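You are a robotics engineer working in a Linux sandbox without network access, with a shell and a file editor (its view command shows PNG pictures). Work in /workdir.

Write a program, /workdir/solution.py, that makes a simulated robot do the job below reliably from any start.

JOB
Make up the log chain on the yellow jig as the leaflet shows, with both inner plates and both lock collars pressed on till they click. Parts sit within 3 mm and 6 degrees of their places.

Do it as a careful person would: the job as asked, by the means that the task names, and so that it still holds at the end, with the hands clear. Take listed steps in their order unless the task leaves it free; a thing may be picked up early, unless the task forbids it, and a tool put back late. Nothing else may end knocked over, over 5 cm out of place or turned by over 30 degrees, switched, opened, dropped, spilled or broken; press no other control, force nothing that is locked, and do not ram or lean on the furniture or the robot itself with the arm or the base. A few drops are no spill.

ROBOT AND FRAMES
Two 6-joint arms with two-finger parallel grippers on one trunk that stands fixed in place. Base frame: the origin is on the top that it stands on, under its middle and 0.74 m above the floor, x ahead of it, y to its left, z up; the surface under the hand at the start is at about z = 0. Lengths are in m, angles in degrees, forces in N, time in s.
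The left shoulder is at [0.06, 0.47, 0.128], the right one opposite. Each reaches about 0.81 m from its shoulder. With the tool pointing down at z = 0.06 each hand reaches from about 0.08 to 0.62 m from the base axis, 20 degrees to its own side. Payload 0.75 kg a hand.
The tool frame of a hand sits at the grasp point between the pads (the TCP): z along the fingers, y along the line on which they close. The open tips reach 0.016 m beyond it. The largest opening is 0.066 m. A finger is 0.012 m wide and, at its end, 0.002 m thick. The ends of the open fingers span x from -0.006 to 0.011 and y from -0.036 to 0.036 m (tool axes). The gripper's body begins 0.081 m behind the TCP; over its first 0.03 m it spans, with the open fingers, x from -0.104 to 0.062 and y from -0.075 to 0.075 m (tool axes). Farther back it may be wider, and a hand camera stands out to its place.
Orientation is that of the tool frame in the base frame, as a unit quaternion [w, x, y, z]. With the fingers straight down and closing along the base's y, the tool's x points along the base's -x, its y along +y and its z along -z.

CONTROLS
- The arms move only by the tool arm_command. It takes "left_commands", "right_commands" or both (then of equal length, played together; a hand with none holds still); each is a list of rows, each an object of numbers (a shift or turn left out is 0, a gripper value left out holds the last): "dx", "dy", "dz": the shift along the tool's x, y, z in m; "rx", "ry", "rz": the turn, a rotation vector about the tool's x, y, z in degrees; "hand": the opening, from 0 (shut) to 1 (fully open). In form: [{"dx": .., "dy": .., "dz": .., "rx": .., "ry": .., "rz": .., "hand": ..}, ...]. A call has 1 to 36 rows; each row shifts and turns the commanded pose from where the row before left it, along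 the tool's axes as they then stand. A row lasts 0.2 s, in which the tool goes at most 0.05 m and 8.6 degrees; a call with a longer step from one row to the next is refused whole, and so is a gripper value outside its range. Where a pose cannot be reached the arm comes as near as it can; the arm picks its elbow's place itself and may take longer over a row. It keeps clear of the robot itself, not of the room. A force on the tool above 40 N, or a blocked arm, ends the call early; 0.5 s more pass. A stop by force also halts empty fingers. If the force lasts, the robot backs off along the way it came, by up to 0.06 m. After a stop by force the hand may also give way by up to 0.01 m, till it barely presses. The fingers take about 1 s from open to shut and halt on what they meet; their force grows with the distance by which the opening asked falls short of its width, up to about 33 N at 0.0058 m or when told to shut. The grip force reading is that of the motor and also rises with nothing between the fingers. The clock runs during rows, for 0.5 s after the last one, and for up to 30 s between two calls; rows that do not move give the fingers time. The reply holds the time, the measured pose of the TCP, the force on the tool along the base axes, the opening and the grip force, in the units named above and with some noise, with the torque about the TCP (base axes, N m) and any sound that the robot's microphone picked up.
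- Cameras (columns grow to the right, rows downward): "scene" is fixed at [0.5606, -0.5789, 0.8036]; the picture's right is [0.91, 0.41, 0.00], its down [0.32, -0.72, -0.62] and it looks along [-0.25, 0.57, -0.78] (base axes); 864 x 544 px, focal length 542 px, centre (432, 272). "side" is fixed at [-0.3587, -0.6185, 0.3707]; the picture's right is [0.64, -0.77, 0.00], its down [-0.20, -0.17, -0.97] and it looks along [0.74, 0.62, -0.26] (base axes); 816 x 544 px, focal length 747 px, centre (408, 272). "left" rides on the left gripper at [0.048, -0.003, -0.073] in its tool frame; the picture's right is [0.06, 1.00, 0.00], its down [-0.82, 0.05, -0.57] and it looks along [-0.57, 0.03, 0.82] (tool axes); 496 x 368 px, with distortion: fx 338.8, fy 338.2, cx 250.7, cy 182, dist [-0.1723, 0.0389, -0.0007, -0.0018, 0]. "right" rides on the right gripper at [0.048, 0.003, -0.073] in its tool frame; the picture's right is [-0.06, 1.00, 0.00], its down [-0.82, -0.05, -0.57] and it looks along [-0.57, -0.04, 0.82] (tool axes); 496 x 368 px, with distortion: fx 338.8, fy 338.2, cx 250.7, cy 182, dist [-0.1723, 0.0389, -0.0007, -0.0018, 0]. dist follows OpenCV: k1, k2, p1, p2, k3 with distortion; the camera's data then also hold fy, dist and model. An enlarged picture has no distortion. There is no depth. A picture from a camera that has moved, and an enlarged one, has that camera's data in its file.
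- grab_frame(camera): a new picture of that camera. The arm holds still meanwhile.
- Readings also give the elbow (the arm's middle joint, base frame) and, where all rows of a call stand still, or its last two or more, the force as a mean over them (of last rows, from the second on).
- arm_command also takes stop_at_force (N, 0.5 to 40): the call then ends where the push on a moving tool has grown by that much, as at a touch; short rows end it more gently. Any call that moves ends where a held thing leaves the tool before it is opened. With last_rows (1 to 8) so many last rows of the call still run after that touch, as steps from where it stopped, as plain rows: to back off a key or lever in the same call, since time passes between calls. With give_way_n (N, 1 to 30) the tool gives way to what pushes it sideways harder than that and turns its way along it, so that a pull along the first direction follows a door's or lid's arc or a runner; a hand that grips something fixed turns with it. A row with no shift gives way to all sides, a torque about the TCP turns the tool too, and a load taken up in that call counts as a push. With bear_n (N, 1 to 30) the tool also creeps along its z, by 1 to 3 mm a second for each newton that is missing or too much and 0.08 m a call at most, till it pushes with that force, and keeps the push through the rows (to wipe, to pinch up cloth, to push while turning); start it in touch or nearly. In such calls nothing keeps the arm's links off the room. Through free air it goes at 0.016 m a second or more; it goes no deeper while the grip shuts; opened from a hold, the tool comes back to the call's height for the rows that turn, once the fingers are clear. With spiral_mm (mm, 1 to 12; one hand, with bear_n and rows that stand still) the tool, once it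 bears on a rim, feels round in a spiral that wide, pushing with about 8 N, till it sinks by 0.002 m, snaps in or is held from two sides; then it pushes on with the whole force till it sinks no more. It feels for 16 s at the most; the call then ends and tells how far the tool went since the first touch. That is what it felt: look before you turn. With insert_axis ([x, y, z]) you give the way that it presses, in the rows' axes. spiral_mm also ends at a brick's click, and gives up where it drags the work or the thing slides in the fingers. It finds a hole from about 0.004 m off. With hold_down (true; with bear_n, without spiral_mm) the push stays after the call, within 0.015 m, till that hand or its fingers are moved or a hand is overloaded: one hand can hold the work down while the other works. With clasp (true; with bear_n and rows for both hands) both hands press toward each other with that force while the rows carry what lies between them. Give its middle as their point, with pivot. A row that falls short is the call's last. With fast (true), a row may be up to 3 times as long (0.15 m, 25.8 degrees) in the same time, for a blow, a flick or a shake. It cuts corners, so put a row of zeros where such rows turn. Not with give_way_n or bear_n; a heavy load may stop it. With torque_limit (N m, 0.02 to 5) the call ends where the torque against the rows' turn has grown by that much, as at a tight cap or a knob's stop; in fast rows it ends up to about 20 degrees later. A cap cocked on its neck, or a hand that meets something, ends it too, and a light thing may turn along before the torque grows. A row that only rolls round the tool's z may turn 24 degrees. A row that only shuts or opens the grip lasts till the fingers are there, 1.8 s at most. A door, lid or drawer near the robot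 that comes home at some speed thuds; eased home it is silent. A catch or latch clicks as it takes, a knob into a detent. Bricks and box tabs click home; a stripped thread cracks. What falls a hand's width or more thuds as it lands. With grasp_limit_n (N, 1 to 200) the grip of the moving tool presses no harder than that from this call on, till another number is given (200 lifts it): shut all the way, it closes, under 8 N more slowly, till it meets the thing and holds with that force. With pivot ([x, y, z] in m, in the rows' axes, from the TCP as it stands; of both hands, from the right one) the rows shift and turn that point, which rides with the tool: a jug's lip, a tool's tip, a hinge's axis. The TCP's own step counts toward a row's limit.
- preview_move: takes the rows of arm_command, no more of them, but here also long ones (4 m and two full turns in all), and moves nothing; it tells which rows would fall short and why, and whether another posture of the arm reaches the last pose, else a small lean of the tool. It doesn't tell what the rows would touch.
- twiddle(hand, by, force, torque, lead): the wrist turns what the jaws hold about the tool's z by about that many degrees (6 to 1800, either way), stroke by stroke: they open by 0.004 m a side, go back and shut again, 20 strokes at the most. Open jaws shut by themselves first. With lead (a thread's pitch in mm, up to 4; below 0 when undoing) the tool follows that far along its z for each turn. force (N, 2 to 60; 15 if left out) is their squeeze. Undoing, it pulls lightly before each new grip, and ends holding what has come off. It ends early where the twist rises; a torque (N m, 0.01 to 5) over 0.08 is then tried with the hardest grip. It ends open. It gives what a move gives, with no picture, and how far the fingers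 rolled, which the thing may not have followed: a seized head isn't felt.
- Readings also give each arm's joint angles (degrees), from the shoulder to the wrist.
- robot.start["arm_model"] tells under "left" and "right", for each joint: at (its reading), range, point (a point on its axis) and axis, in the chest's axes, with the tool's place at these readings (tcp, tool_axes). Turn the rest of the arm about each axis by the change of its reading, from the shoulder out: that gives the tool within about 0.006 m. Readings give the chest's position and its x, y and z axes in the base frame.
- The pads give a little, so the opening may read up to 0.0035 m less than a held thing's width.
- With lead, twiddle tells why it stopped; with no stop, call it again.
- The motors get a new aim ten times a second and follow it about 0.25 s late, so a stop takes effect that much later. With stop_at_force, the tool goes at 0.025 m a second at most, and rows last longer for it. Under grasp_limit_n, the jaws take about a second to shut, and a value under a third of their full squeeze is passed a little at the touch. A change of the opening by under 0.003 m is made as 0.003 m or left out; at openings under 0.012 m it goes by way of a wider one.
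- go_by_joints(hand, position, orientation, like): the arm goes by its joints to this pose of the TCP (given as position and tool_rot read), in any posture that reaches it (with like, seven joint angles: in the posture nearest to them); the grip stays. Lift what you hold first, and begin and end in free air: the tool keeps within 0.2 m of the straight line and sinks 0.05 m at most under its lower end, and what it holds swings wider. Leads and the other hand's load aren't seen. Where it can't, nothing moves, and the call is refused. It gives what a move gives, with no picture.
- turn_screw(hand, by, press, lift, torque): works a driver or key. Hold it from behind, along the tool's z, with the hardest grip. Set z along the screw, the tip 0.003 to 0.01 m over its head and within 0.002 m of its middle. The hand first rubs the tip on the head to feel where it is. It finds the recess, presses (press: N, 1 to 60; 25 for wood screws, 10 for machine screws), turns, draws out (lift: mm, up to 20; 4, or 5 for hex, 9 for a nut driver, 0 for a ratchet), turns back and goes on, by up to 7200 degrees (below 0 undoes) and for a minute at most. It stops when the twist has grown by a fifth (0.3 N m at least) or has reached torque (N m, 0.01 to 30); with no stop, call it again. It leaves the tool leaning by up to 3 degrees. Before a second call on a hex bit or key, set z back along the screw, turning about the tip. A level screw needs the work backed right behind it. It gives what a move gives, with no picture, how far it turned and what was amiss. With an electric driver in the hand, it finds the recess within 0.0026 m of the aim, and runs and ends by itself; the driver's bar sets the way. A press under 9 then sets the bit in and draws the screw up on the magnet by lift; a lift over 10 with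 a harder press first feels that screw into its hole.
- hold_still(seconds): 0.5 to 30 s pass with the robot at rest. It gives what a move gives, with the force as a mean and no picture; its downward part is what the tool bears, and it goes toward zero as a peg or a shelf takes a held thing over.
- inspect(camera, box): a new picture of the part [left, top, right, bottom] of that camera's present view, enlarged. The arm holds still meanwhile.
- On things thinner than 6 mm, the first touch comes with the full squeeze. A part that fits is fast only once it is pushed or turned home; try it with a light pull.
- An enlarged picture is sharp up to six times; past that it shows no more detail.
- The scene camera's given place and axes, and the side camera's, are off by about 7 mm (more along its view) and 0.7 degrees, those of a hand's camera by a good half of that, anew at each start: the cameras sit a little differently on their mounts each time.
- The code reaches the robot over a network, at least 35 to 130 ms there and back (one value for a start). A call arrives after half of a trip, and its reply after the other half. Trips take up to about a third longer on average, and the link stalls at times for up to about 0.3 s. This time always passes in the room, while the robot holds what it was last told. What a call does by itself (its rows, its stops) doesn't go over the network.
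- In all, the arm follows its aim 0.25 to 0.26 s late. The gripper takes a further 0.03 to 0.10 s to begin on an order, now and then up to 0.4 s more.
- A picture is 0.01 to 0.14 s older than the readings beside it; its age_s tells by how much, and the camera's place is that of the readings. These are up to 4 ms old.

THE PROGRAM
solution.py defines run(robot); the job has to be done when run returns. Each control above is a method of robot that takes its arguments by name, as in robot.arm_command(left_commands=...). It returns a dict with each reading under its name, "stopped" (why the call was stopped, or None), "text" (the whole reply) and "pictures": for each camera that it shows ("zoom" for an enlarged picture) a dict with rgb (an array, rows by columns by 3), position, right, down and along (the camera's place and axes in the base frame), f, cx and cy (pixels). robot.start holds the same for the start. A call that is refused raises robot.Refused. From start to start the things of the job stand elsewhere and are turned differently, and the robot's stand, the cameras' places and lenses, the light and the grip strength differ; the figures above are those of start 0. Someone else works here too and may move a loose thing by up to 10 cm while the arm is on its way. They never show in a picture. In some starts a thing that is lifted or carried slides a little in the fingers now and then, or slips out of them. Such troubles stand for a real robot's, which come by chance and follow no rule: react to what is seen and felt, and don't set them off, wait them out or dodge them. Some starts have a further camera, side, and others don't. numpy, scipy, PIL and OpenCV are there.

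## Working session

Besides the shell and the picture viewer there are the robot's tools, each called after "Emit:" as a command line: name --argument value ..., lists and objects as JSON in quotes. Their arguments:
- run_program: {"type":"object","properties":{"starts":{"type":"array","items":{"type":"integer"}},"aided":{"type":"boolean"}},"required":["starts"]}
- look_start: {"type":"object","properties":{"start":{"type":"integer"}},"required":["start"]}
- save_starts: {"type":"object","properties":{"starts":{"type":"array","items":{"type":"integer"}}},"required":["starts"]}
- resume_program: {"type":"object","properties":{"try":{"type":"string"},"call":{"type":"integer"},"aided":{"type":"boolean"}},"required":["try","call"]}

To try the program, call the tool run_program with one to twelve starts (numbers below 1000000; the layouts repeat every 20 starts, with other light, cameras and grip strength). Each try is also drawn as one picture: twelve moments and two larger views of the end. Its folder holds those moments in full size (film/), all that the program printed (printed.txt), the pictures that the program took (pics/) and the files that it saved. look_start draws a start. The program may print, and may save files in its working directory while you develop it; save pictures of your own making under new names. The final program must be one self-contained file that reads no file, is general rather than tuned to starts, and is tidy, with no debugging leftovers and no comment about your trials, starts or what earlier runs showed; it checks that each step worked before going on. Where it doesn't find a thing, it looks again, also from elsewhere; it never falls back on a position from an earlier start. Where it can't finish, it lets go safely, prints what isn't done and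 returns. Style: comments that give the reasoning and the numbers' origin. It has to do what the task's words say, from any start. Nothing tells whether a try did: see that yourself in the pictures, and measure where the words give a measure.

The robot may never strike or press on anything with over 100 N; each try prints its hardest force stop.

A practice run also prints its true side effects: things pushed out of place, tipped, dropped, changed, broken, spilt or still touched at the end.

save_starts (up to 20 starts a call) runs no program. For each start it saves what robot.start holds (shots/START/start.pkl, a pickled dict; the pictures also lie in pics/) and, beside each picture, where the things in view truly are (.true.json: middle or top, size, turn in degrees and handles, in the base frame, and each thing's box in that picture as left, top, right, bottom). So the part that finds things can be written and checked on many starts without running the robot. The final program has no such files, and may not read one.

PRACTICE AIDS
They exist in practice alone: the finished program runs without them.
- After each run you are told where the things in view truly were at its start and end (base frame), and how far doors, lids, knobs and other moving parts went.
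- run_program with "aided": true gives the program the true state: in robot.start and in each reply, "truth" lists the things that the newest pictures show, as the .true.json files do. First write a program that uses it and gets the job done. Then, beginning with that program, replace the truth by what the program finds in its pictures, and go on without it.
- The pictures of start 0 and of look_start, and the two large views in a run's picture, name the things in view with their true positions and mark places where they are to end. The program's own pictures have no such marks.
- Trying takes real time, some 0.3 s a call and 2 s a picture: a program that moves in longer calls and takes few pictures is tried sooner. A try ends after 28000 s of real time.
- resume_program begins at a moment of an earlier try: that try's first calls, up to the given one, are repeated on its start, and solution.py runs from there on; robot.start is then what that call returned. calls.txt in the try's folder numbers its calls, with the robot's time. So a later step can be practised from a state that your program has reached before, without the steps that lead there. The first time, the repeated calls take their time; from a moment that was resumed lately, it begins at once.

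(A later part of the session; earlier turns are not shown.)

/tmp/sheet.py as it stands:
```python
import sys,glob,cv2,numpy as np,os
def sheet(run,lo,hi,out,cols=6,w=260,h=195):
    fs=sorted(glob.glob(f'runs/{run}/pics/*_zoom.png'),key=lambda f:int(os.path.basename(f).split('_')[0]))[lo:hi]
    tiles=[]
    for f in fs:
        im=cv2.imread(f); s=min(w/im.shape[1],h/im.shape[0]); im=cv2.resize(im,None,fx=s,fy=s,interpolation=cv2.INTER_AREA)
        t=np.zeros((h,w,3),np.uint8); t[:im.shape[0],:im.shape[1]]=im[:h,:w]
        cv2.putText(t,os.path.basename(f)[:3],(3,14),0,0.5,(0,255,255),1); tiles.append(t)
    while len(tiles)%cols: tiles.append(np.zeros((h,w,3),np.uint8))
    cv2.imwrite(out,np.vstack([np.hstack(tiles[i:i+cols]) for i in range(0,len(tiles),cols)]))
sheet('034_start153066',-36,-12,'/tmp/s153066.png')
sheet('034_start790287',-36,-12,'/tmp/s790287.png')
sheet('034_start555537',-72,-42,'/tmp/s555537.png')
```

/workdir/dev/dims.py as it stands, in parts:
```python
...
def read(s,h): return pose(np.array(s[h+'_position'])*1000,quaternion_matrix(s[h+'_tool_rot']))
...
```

View /tmp/s153066.png

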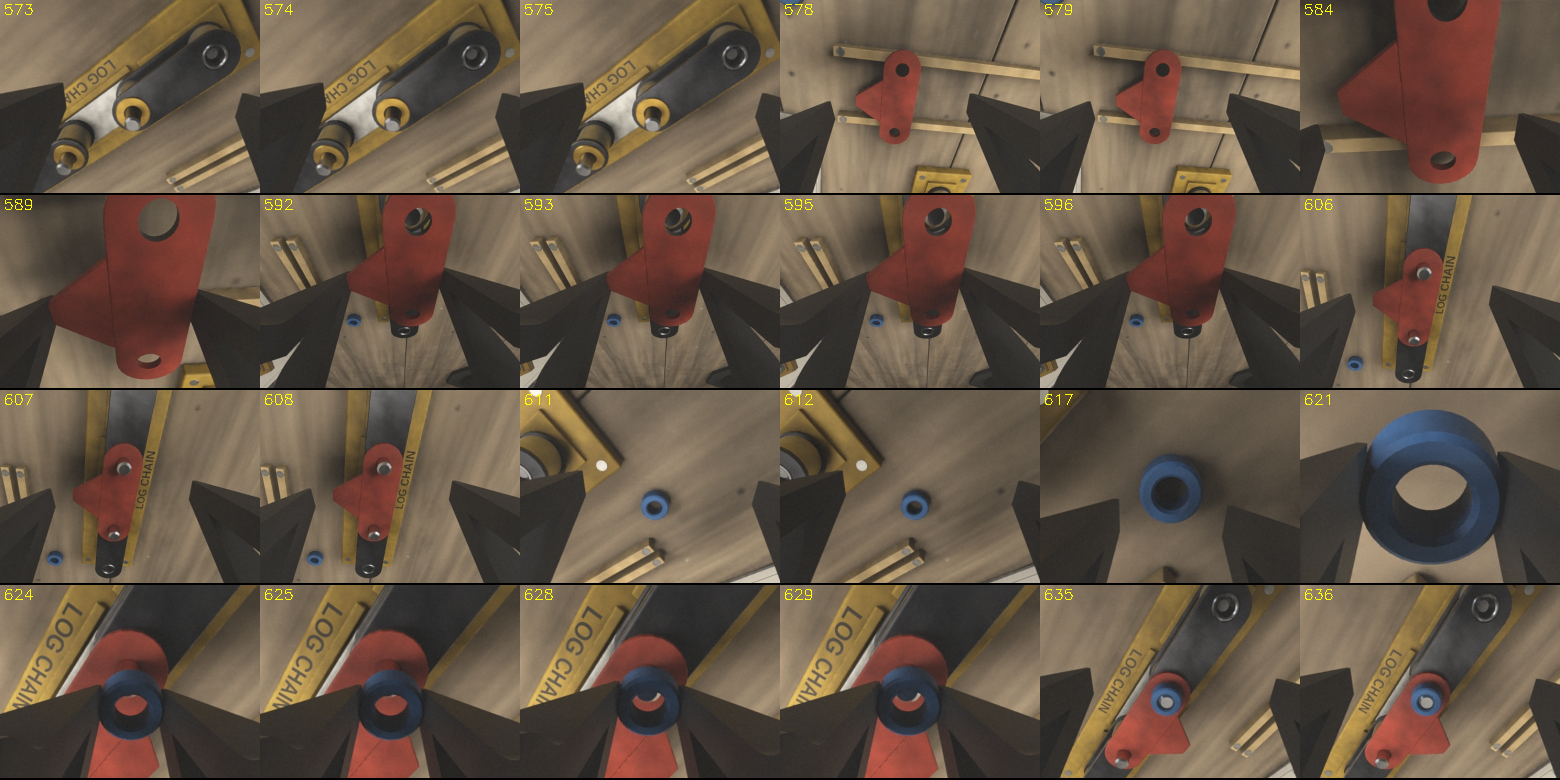

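View /tmp/s790287.png

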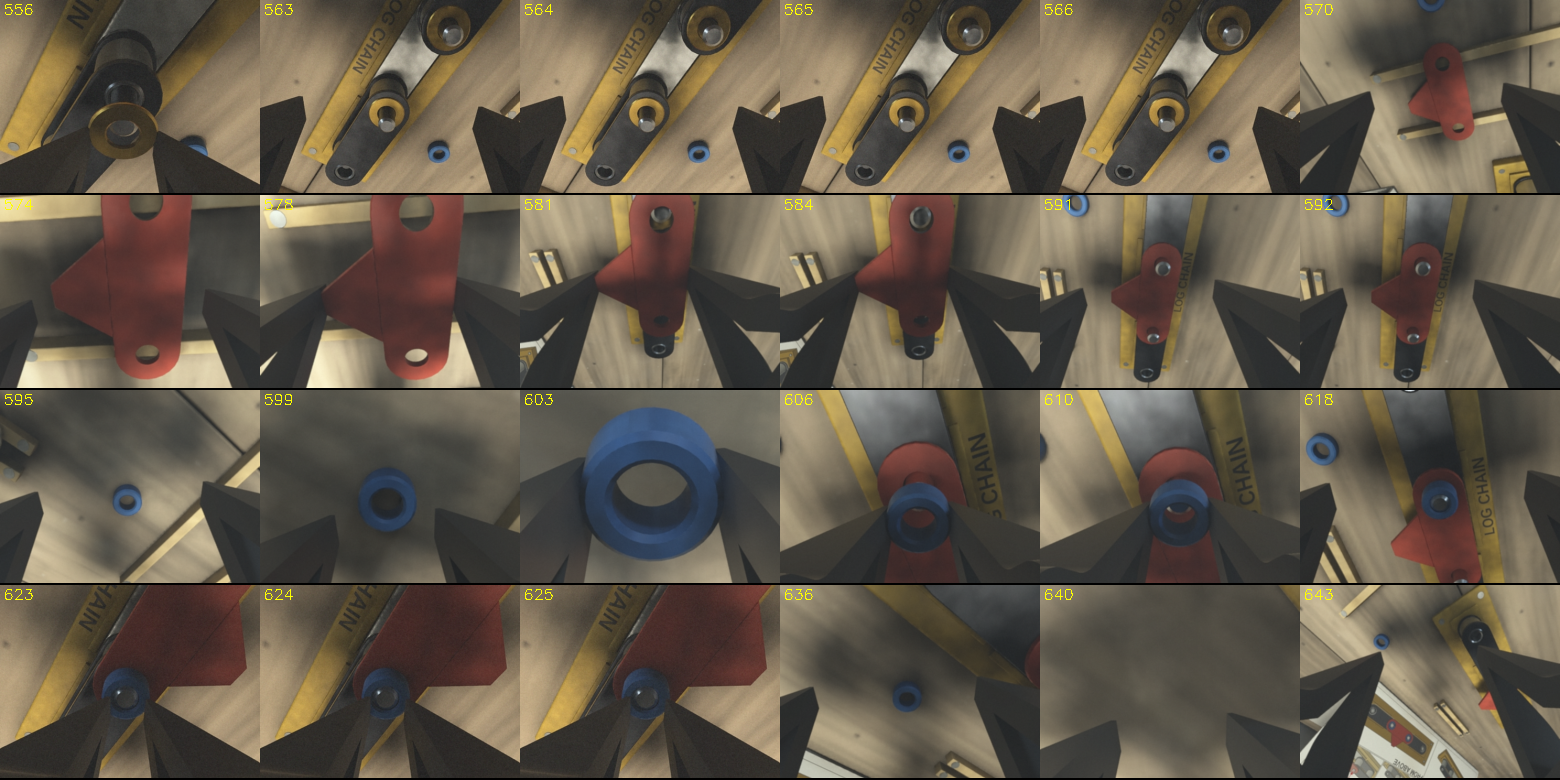

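View /tmp/s555537.png

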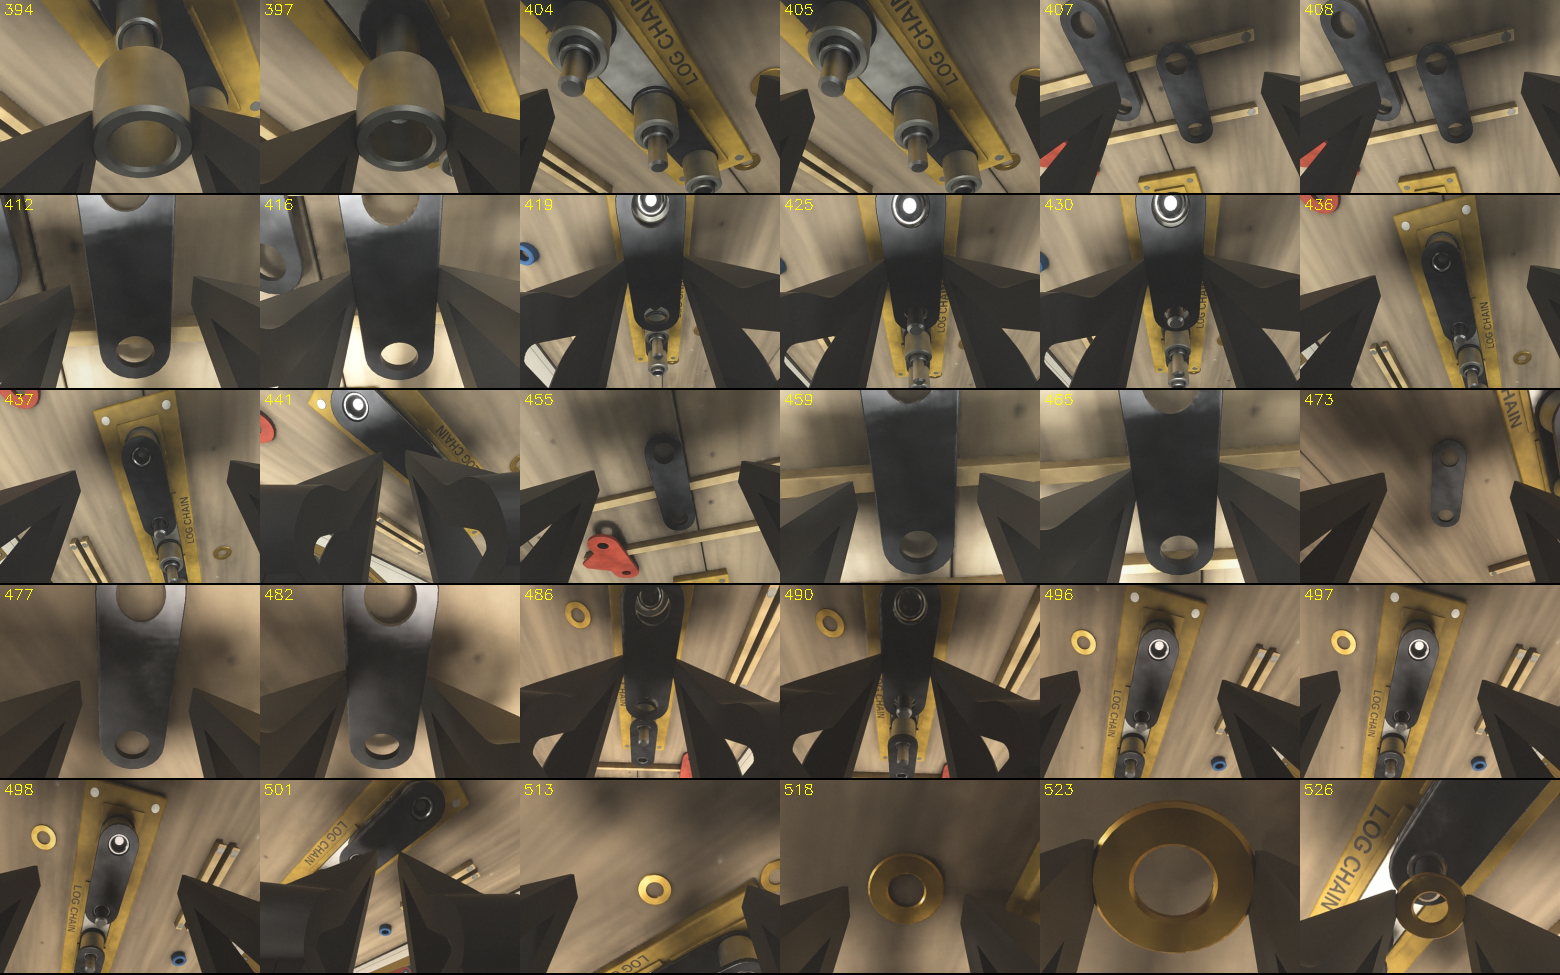

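```bash
cd /workdir && cmp solution.py runs/034_start555537/solution.py && echo same; ls runs | sed 's/_start.*//' | uniq -c | tr '\n' ';'; echo; for d in runs/00[1-3]_*; do echo $d $(wc -l < $d/solution.py) $(wc -l < $d/calls.txt); done; for d in runs/024_*; do echo "$d: $(grep -i 'giving up\|made up\|Traceback' $d/printed.txt | tail -1)"; done; grep -n "fall\|thud" runs/034_*/calls.txt | head -20; cat > /tmp/sheet2.py <<'E'
exec(open('/tmp/sheet.py').read().split("sheet('034")[0])
sheet('034_start629945',-66,-24,'/tmp/s629945.png',cols=7,w=224,h=168)
E
python3 /tmp/sheet2.py
```

```text
same
      1 002;      1 003;      1 004;      3 005;      1 006;      1 007;      1 008;      1 009;      1 010;      1 011;      1 012;     12 013;      4 014;      2 015;      4 016;      4 017;     12 018;     12 019;     12 020;      1 021;      8 022;      1 023;     12 024;      1 025;     12 026;     12 027;     12 028;     12 029;     12 030;     12 031;      1 032;     12 033;     12 034;
runs/002_start8 51 19
runs/003_start8 59 109
runs/024_start100: The chain is made up; both inner plates and both collars have clicked.
runs/024_start101: The chain is made up; both inner plates and both collars have clicked.
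runs/024_start102: The chain is made up; both inner plates and both collars have clicked.
runs/024_start103: The chain is made up; both inner plates and both collars have clicked.
runs/024_start104: The chain is made up; both inner plates and both collars have clicked.
runs/024_start105: The chain is made up; both inner plates and both collars have clicked.
runs/024_start106: The chain is made up; both inner plates and both collars have clicked.
runs/024_start107: The chain is made up; both inner plates and both collars have clicked.
runs/024_start108: The chain is made up; both inner plates and both collars have clicked.
runs/024_start109: The chain is made up; both inner plates and both collars have clicked.
runs/024_start110: Giving up: no inner plate is to be seen. Not done: inner plate, shim, spur plate, lock collar.
runs/024_start111: Giving up: no shim is to be seen. Not done: shim, spur plate, lock collar.
```

View /tmp/s629945.png

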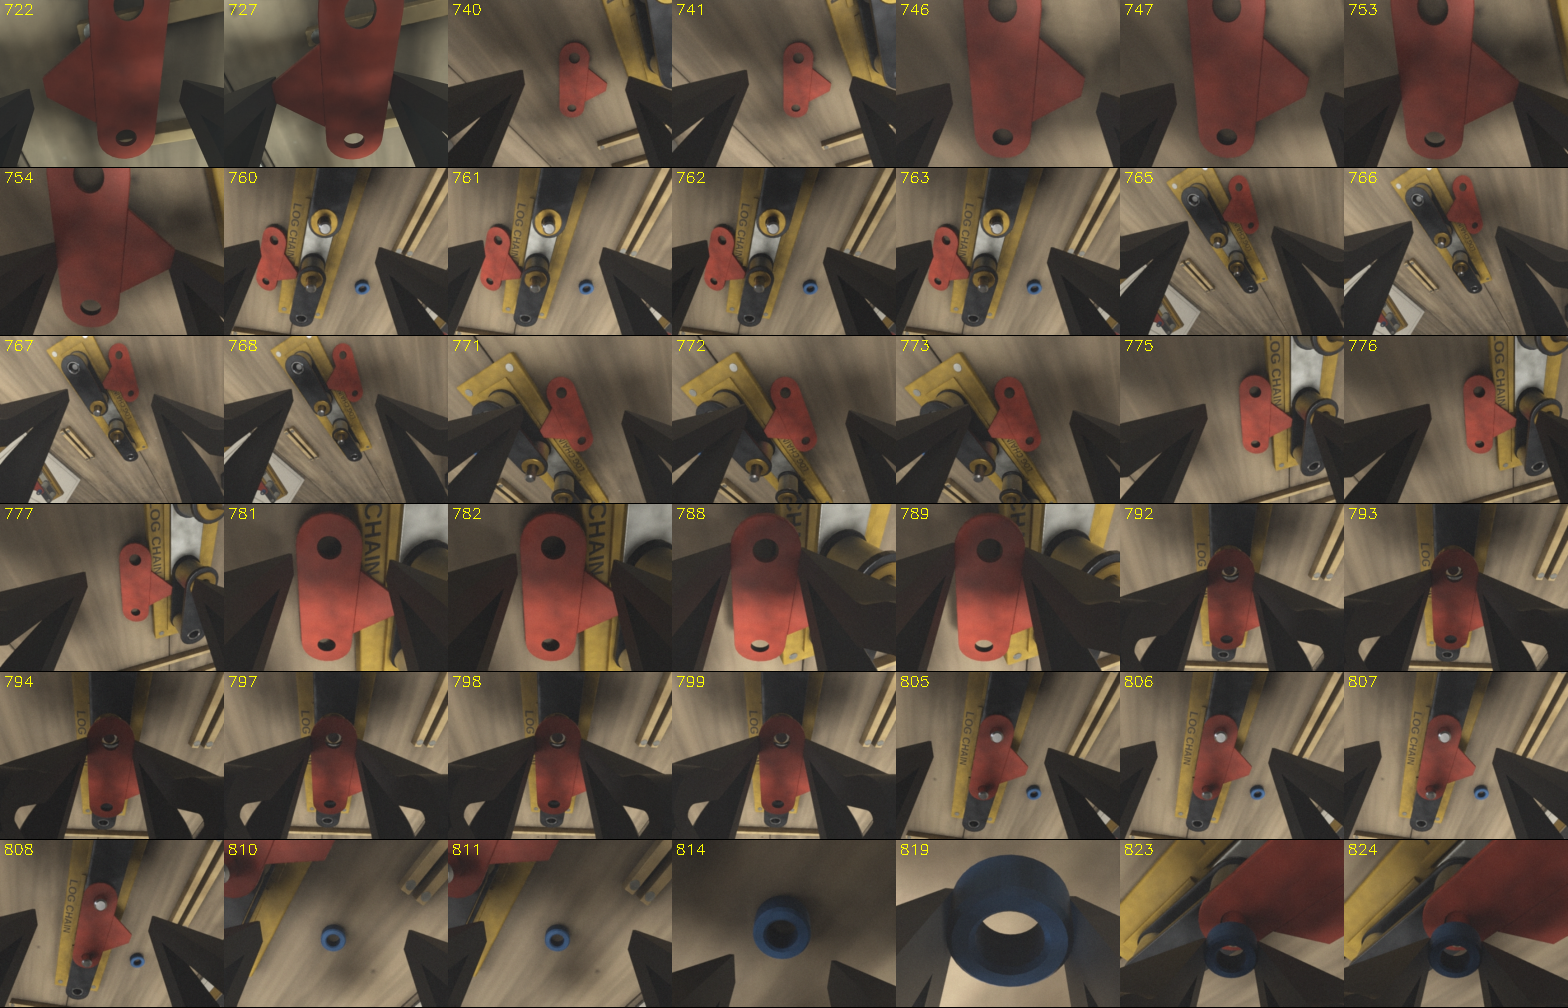

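```bash
cd /workdir && cat > /tmp/sheet3.py <<'E'
exec(open('/tmp/sheet.py').read().split("sheet('034")[0])
sheet('031_start120446',-42,-14,'/tmp/s120446.png',cols=7,w=224,h=168)
E
python3 /tmp/sheet3.py; cat runs/034_*/printed.txt | grep -v "made up" | sed 's/^[a-z ]*: //' | cut -c1-40 | sort | uniq -c; python3 -c "import ast;ast.parse(open('solution.py').read())"; ls -la solution.py
```

```text
      5 it hasn't gone home
      7 it isn't between the fingers
      1 it isn't in its place
      1 it isn't where it was
      1 it stops 11 mm short
      1 stopped in row 1 (right hand): the held 
      1 stopped in row 6 (right hand): the held 
      1 the fingers closed to 0 mm
-rw-r--r-- 1 agent agent 126302 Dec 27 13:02 solution.py
```

View /tmp/s120446.png

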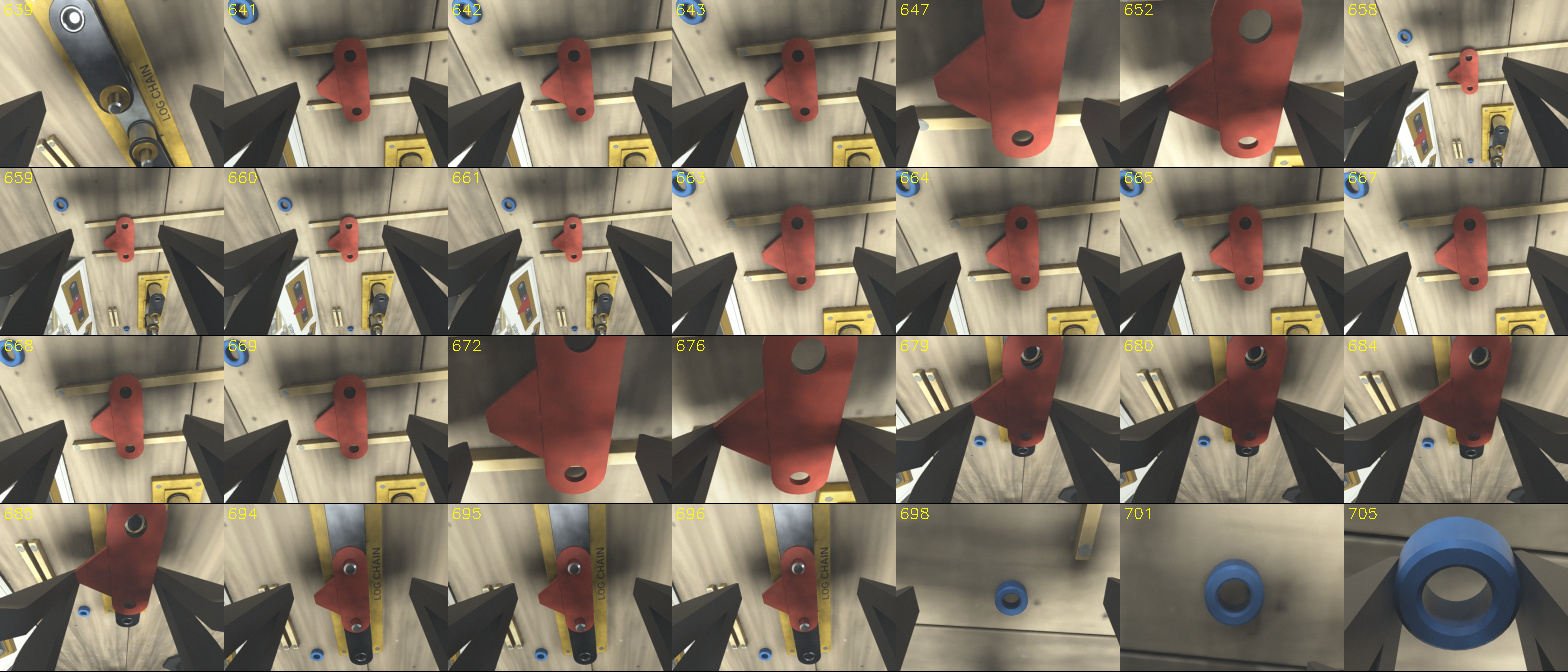

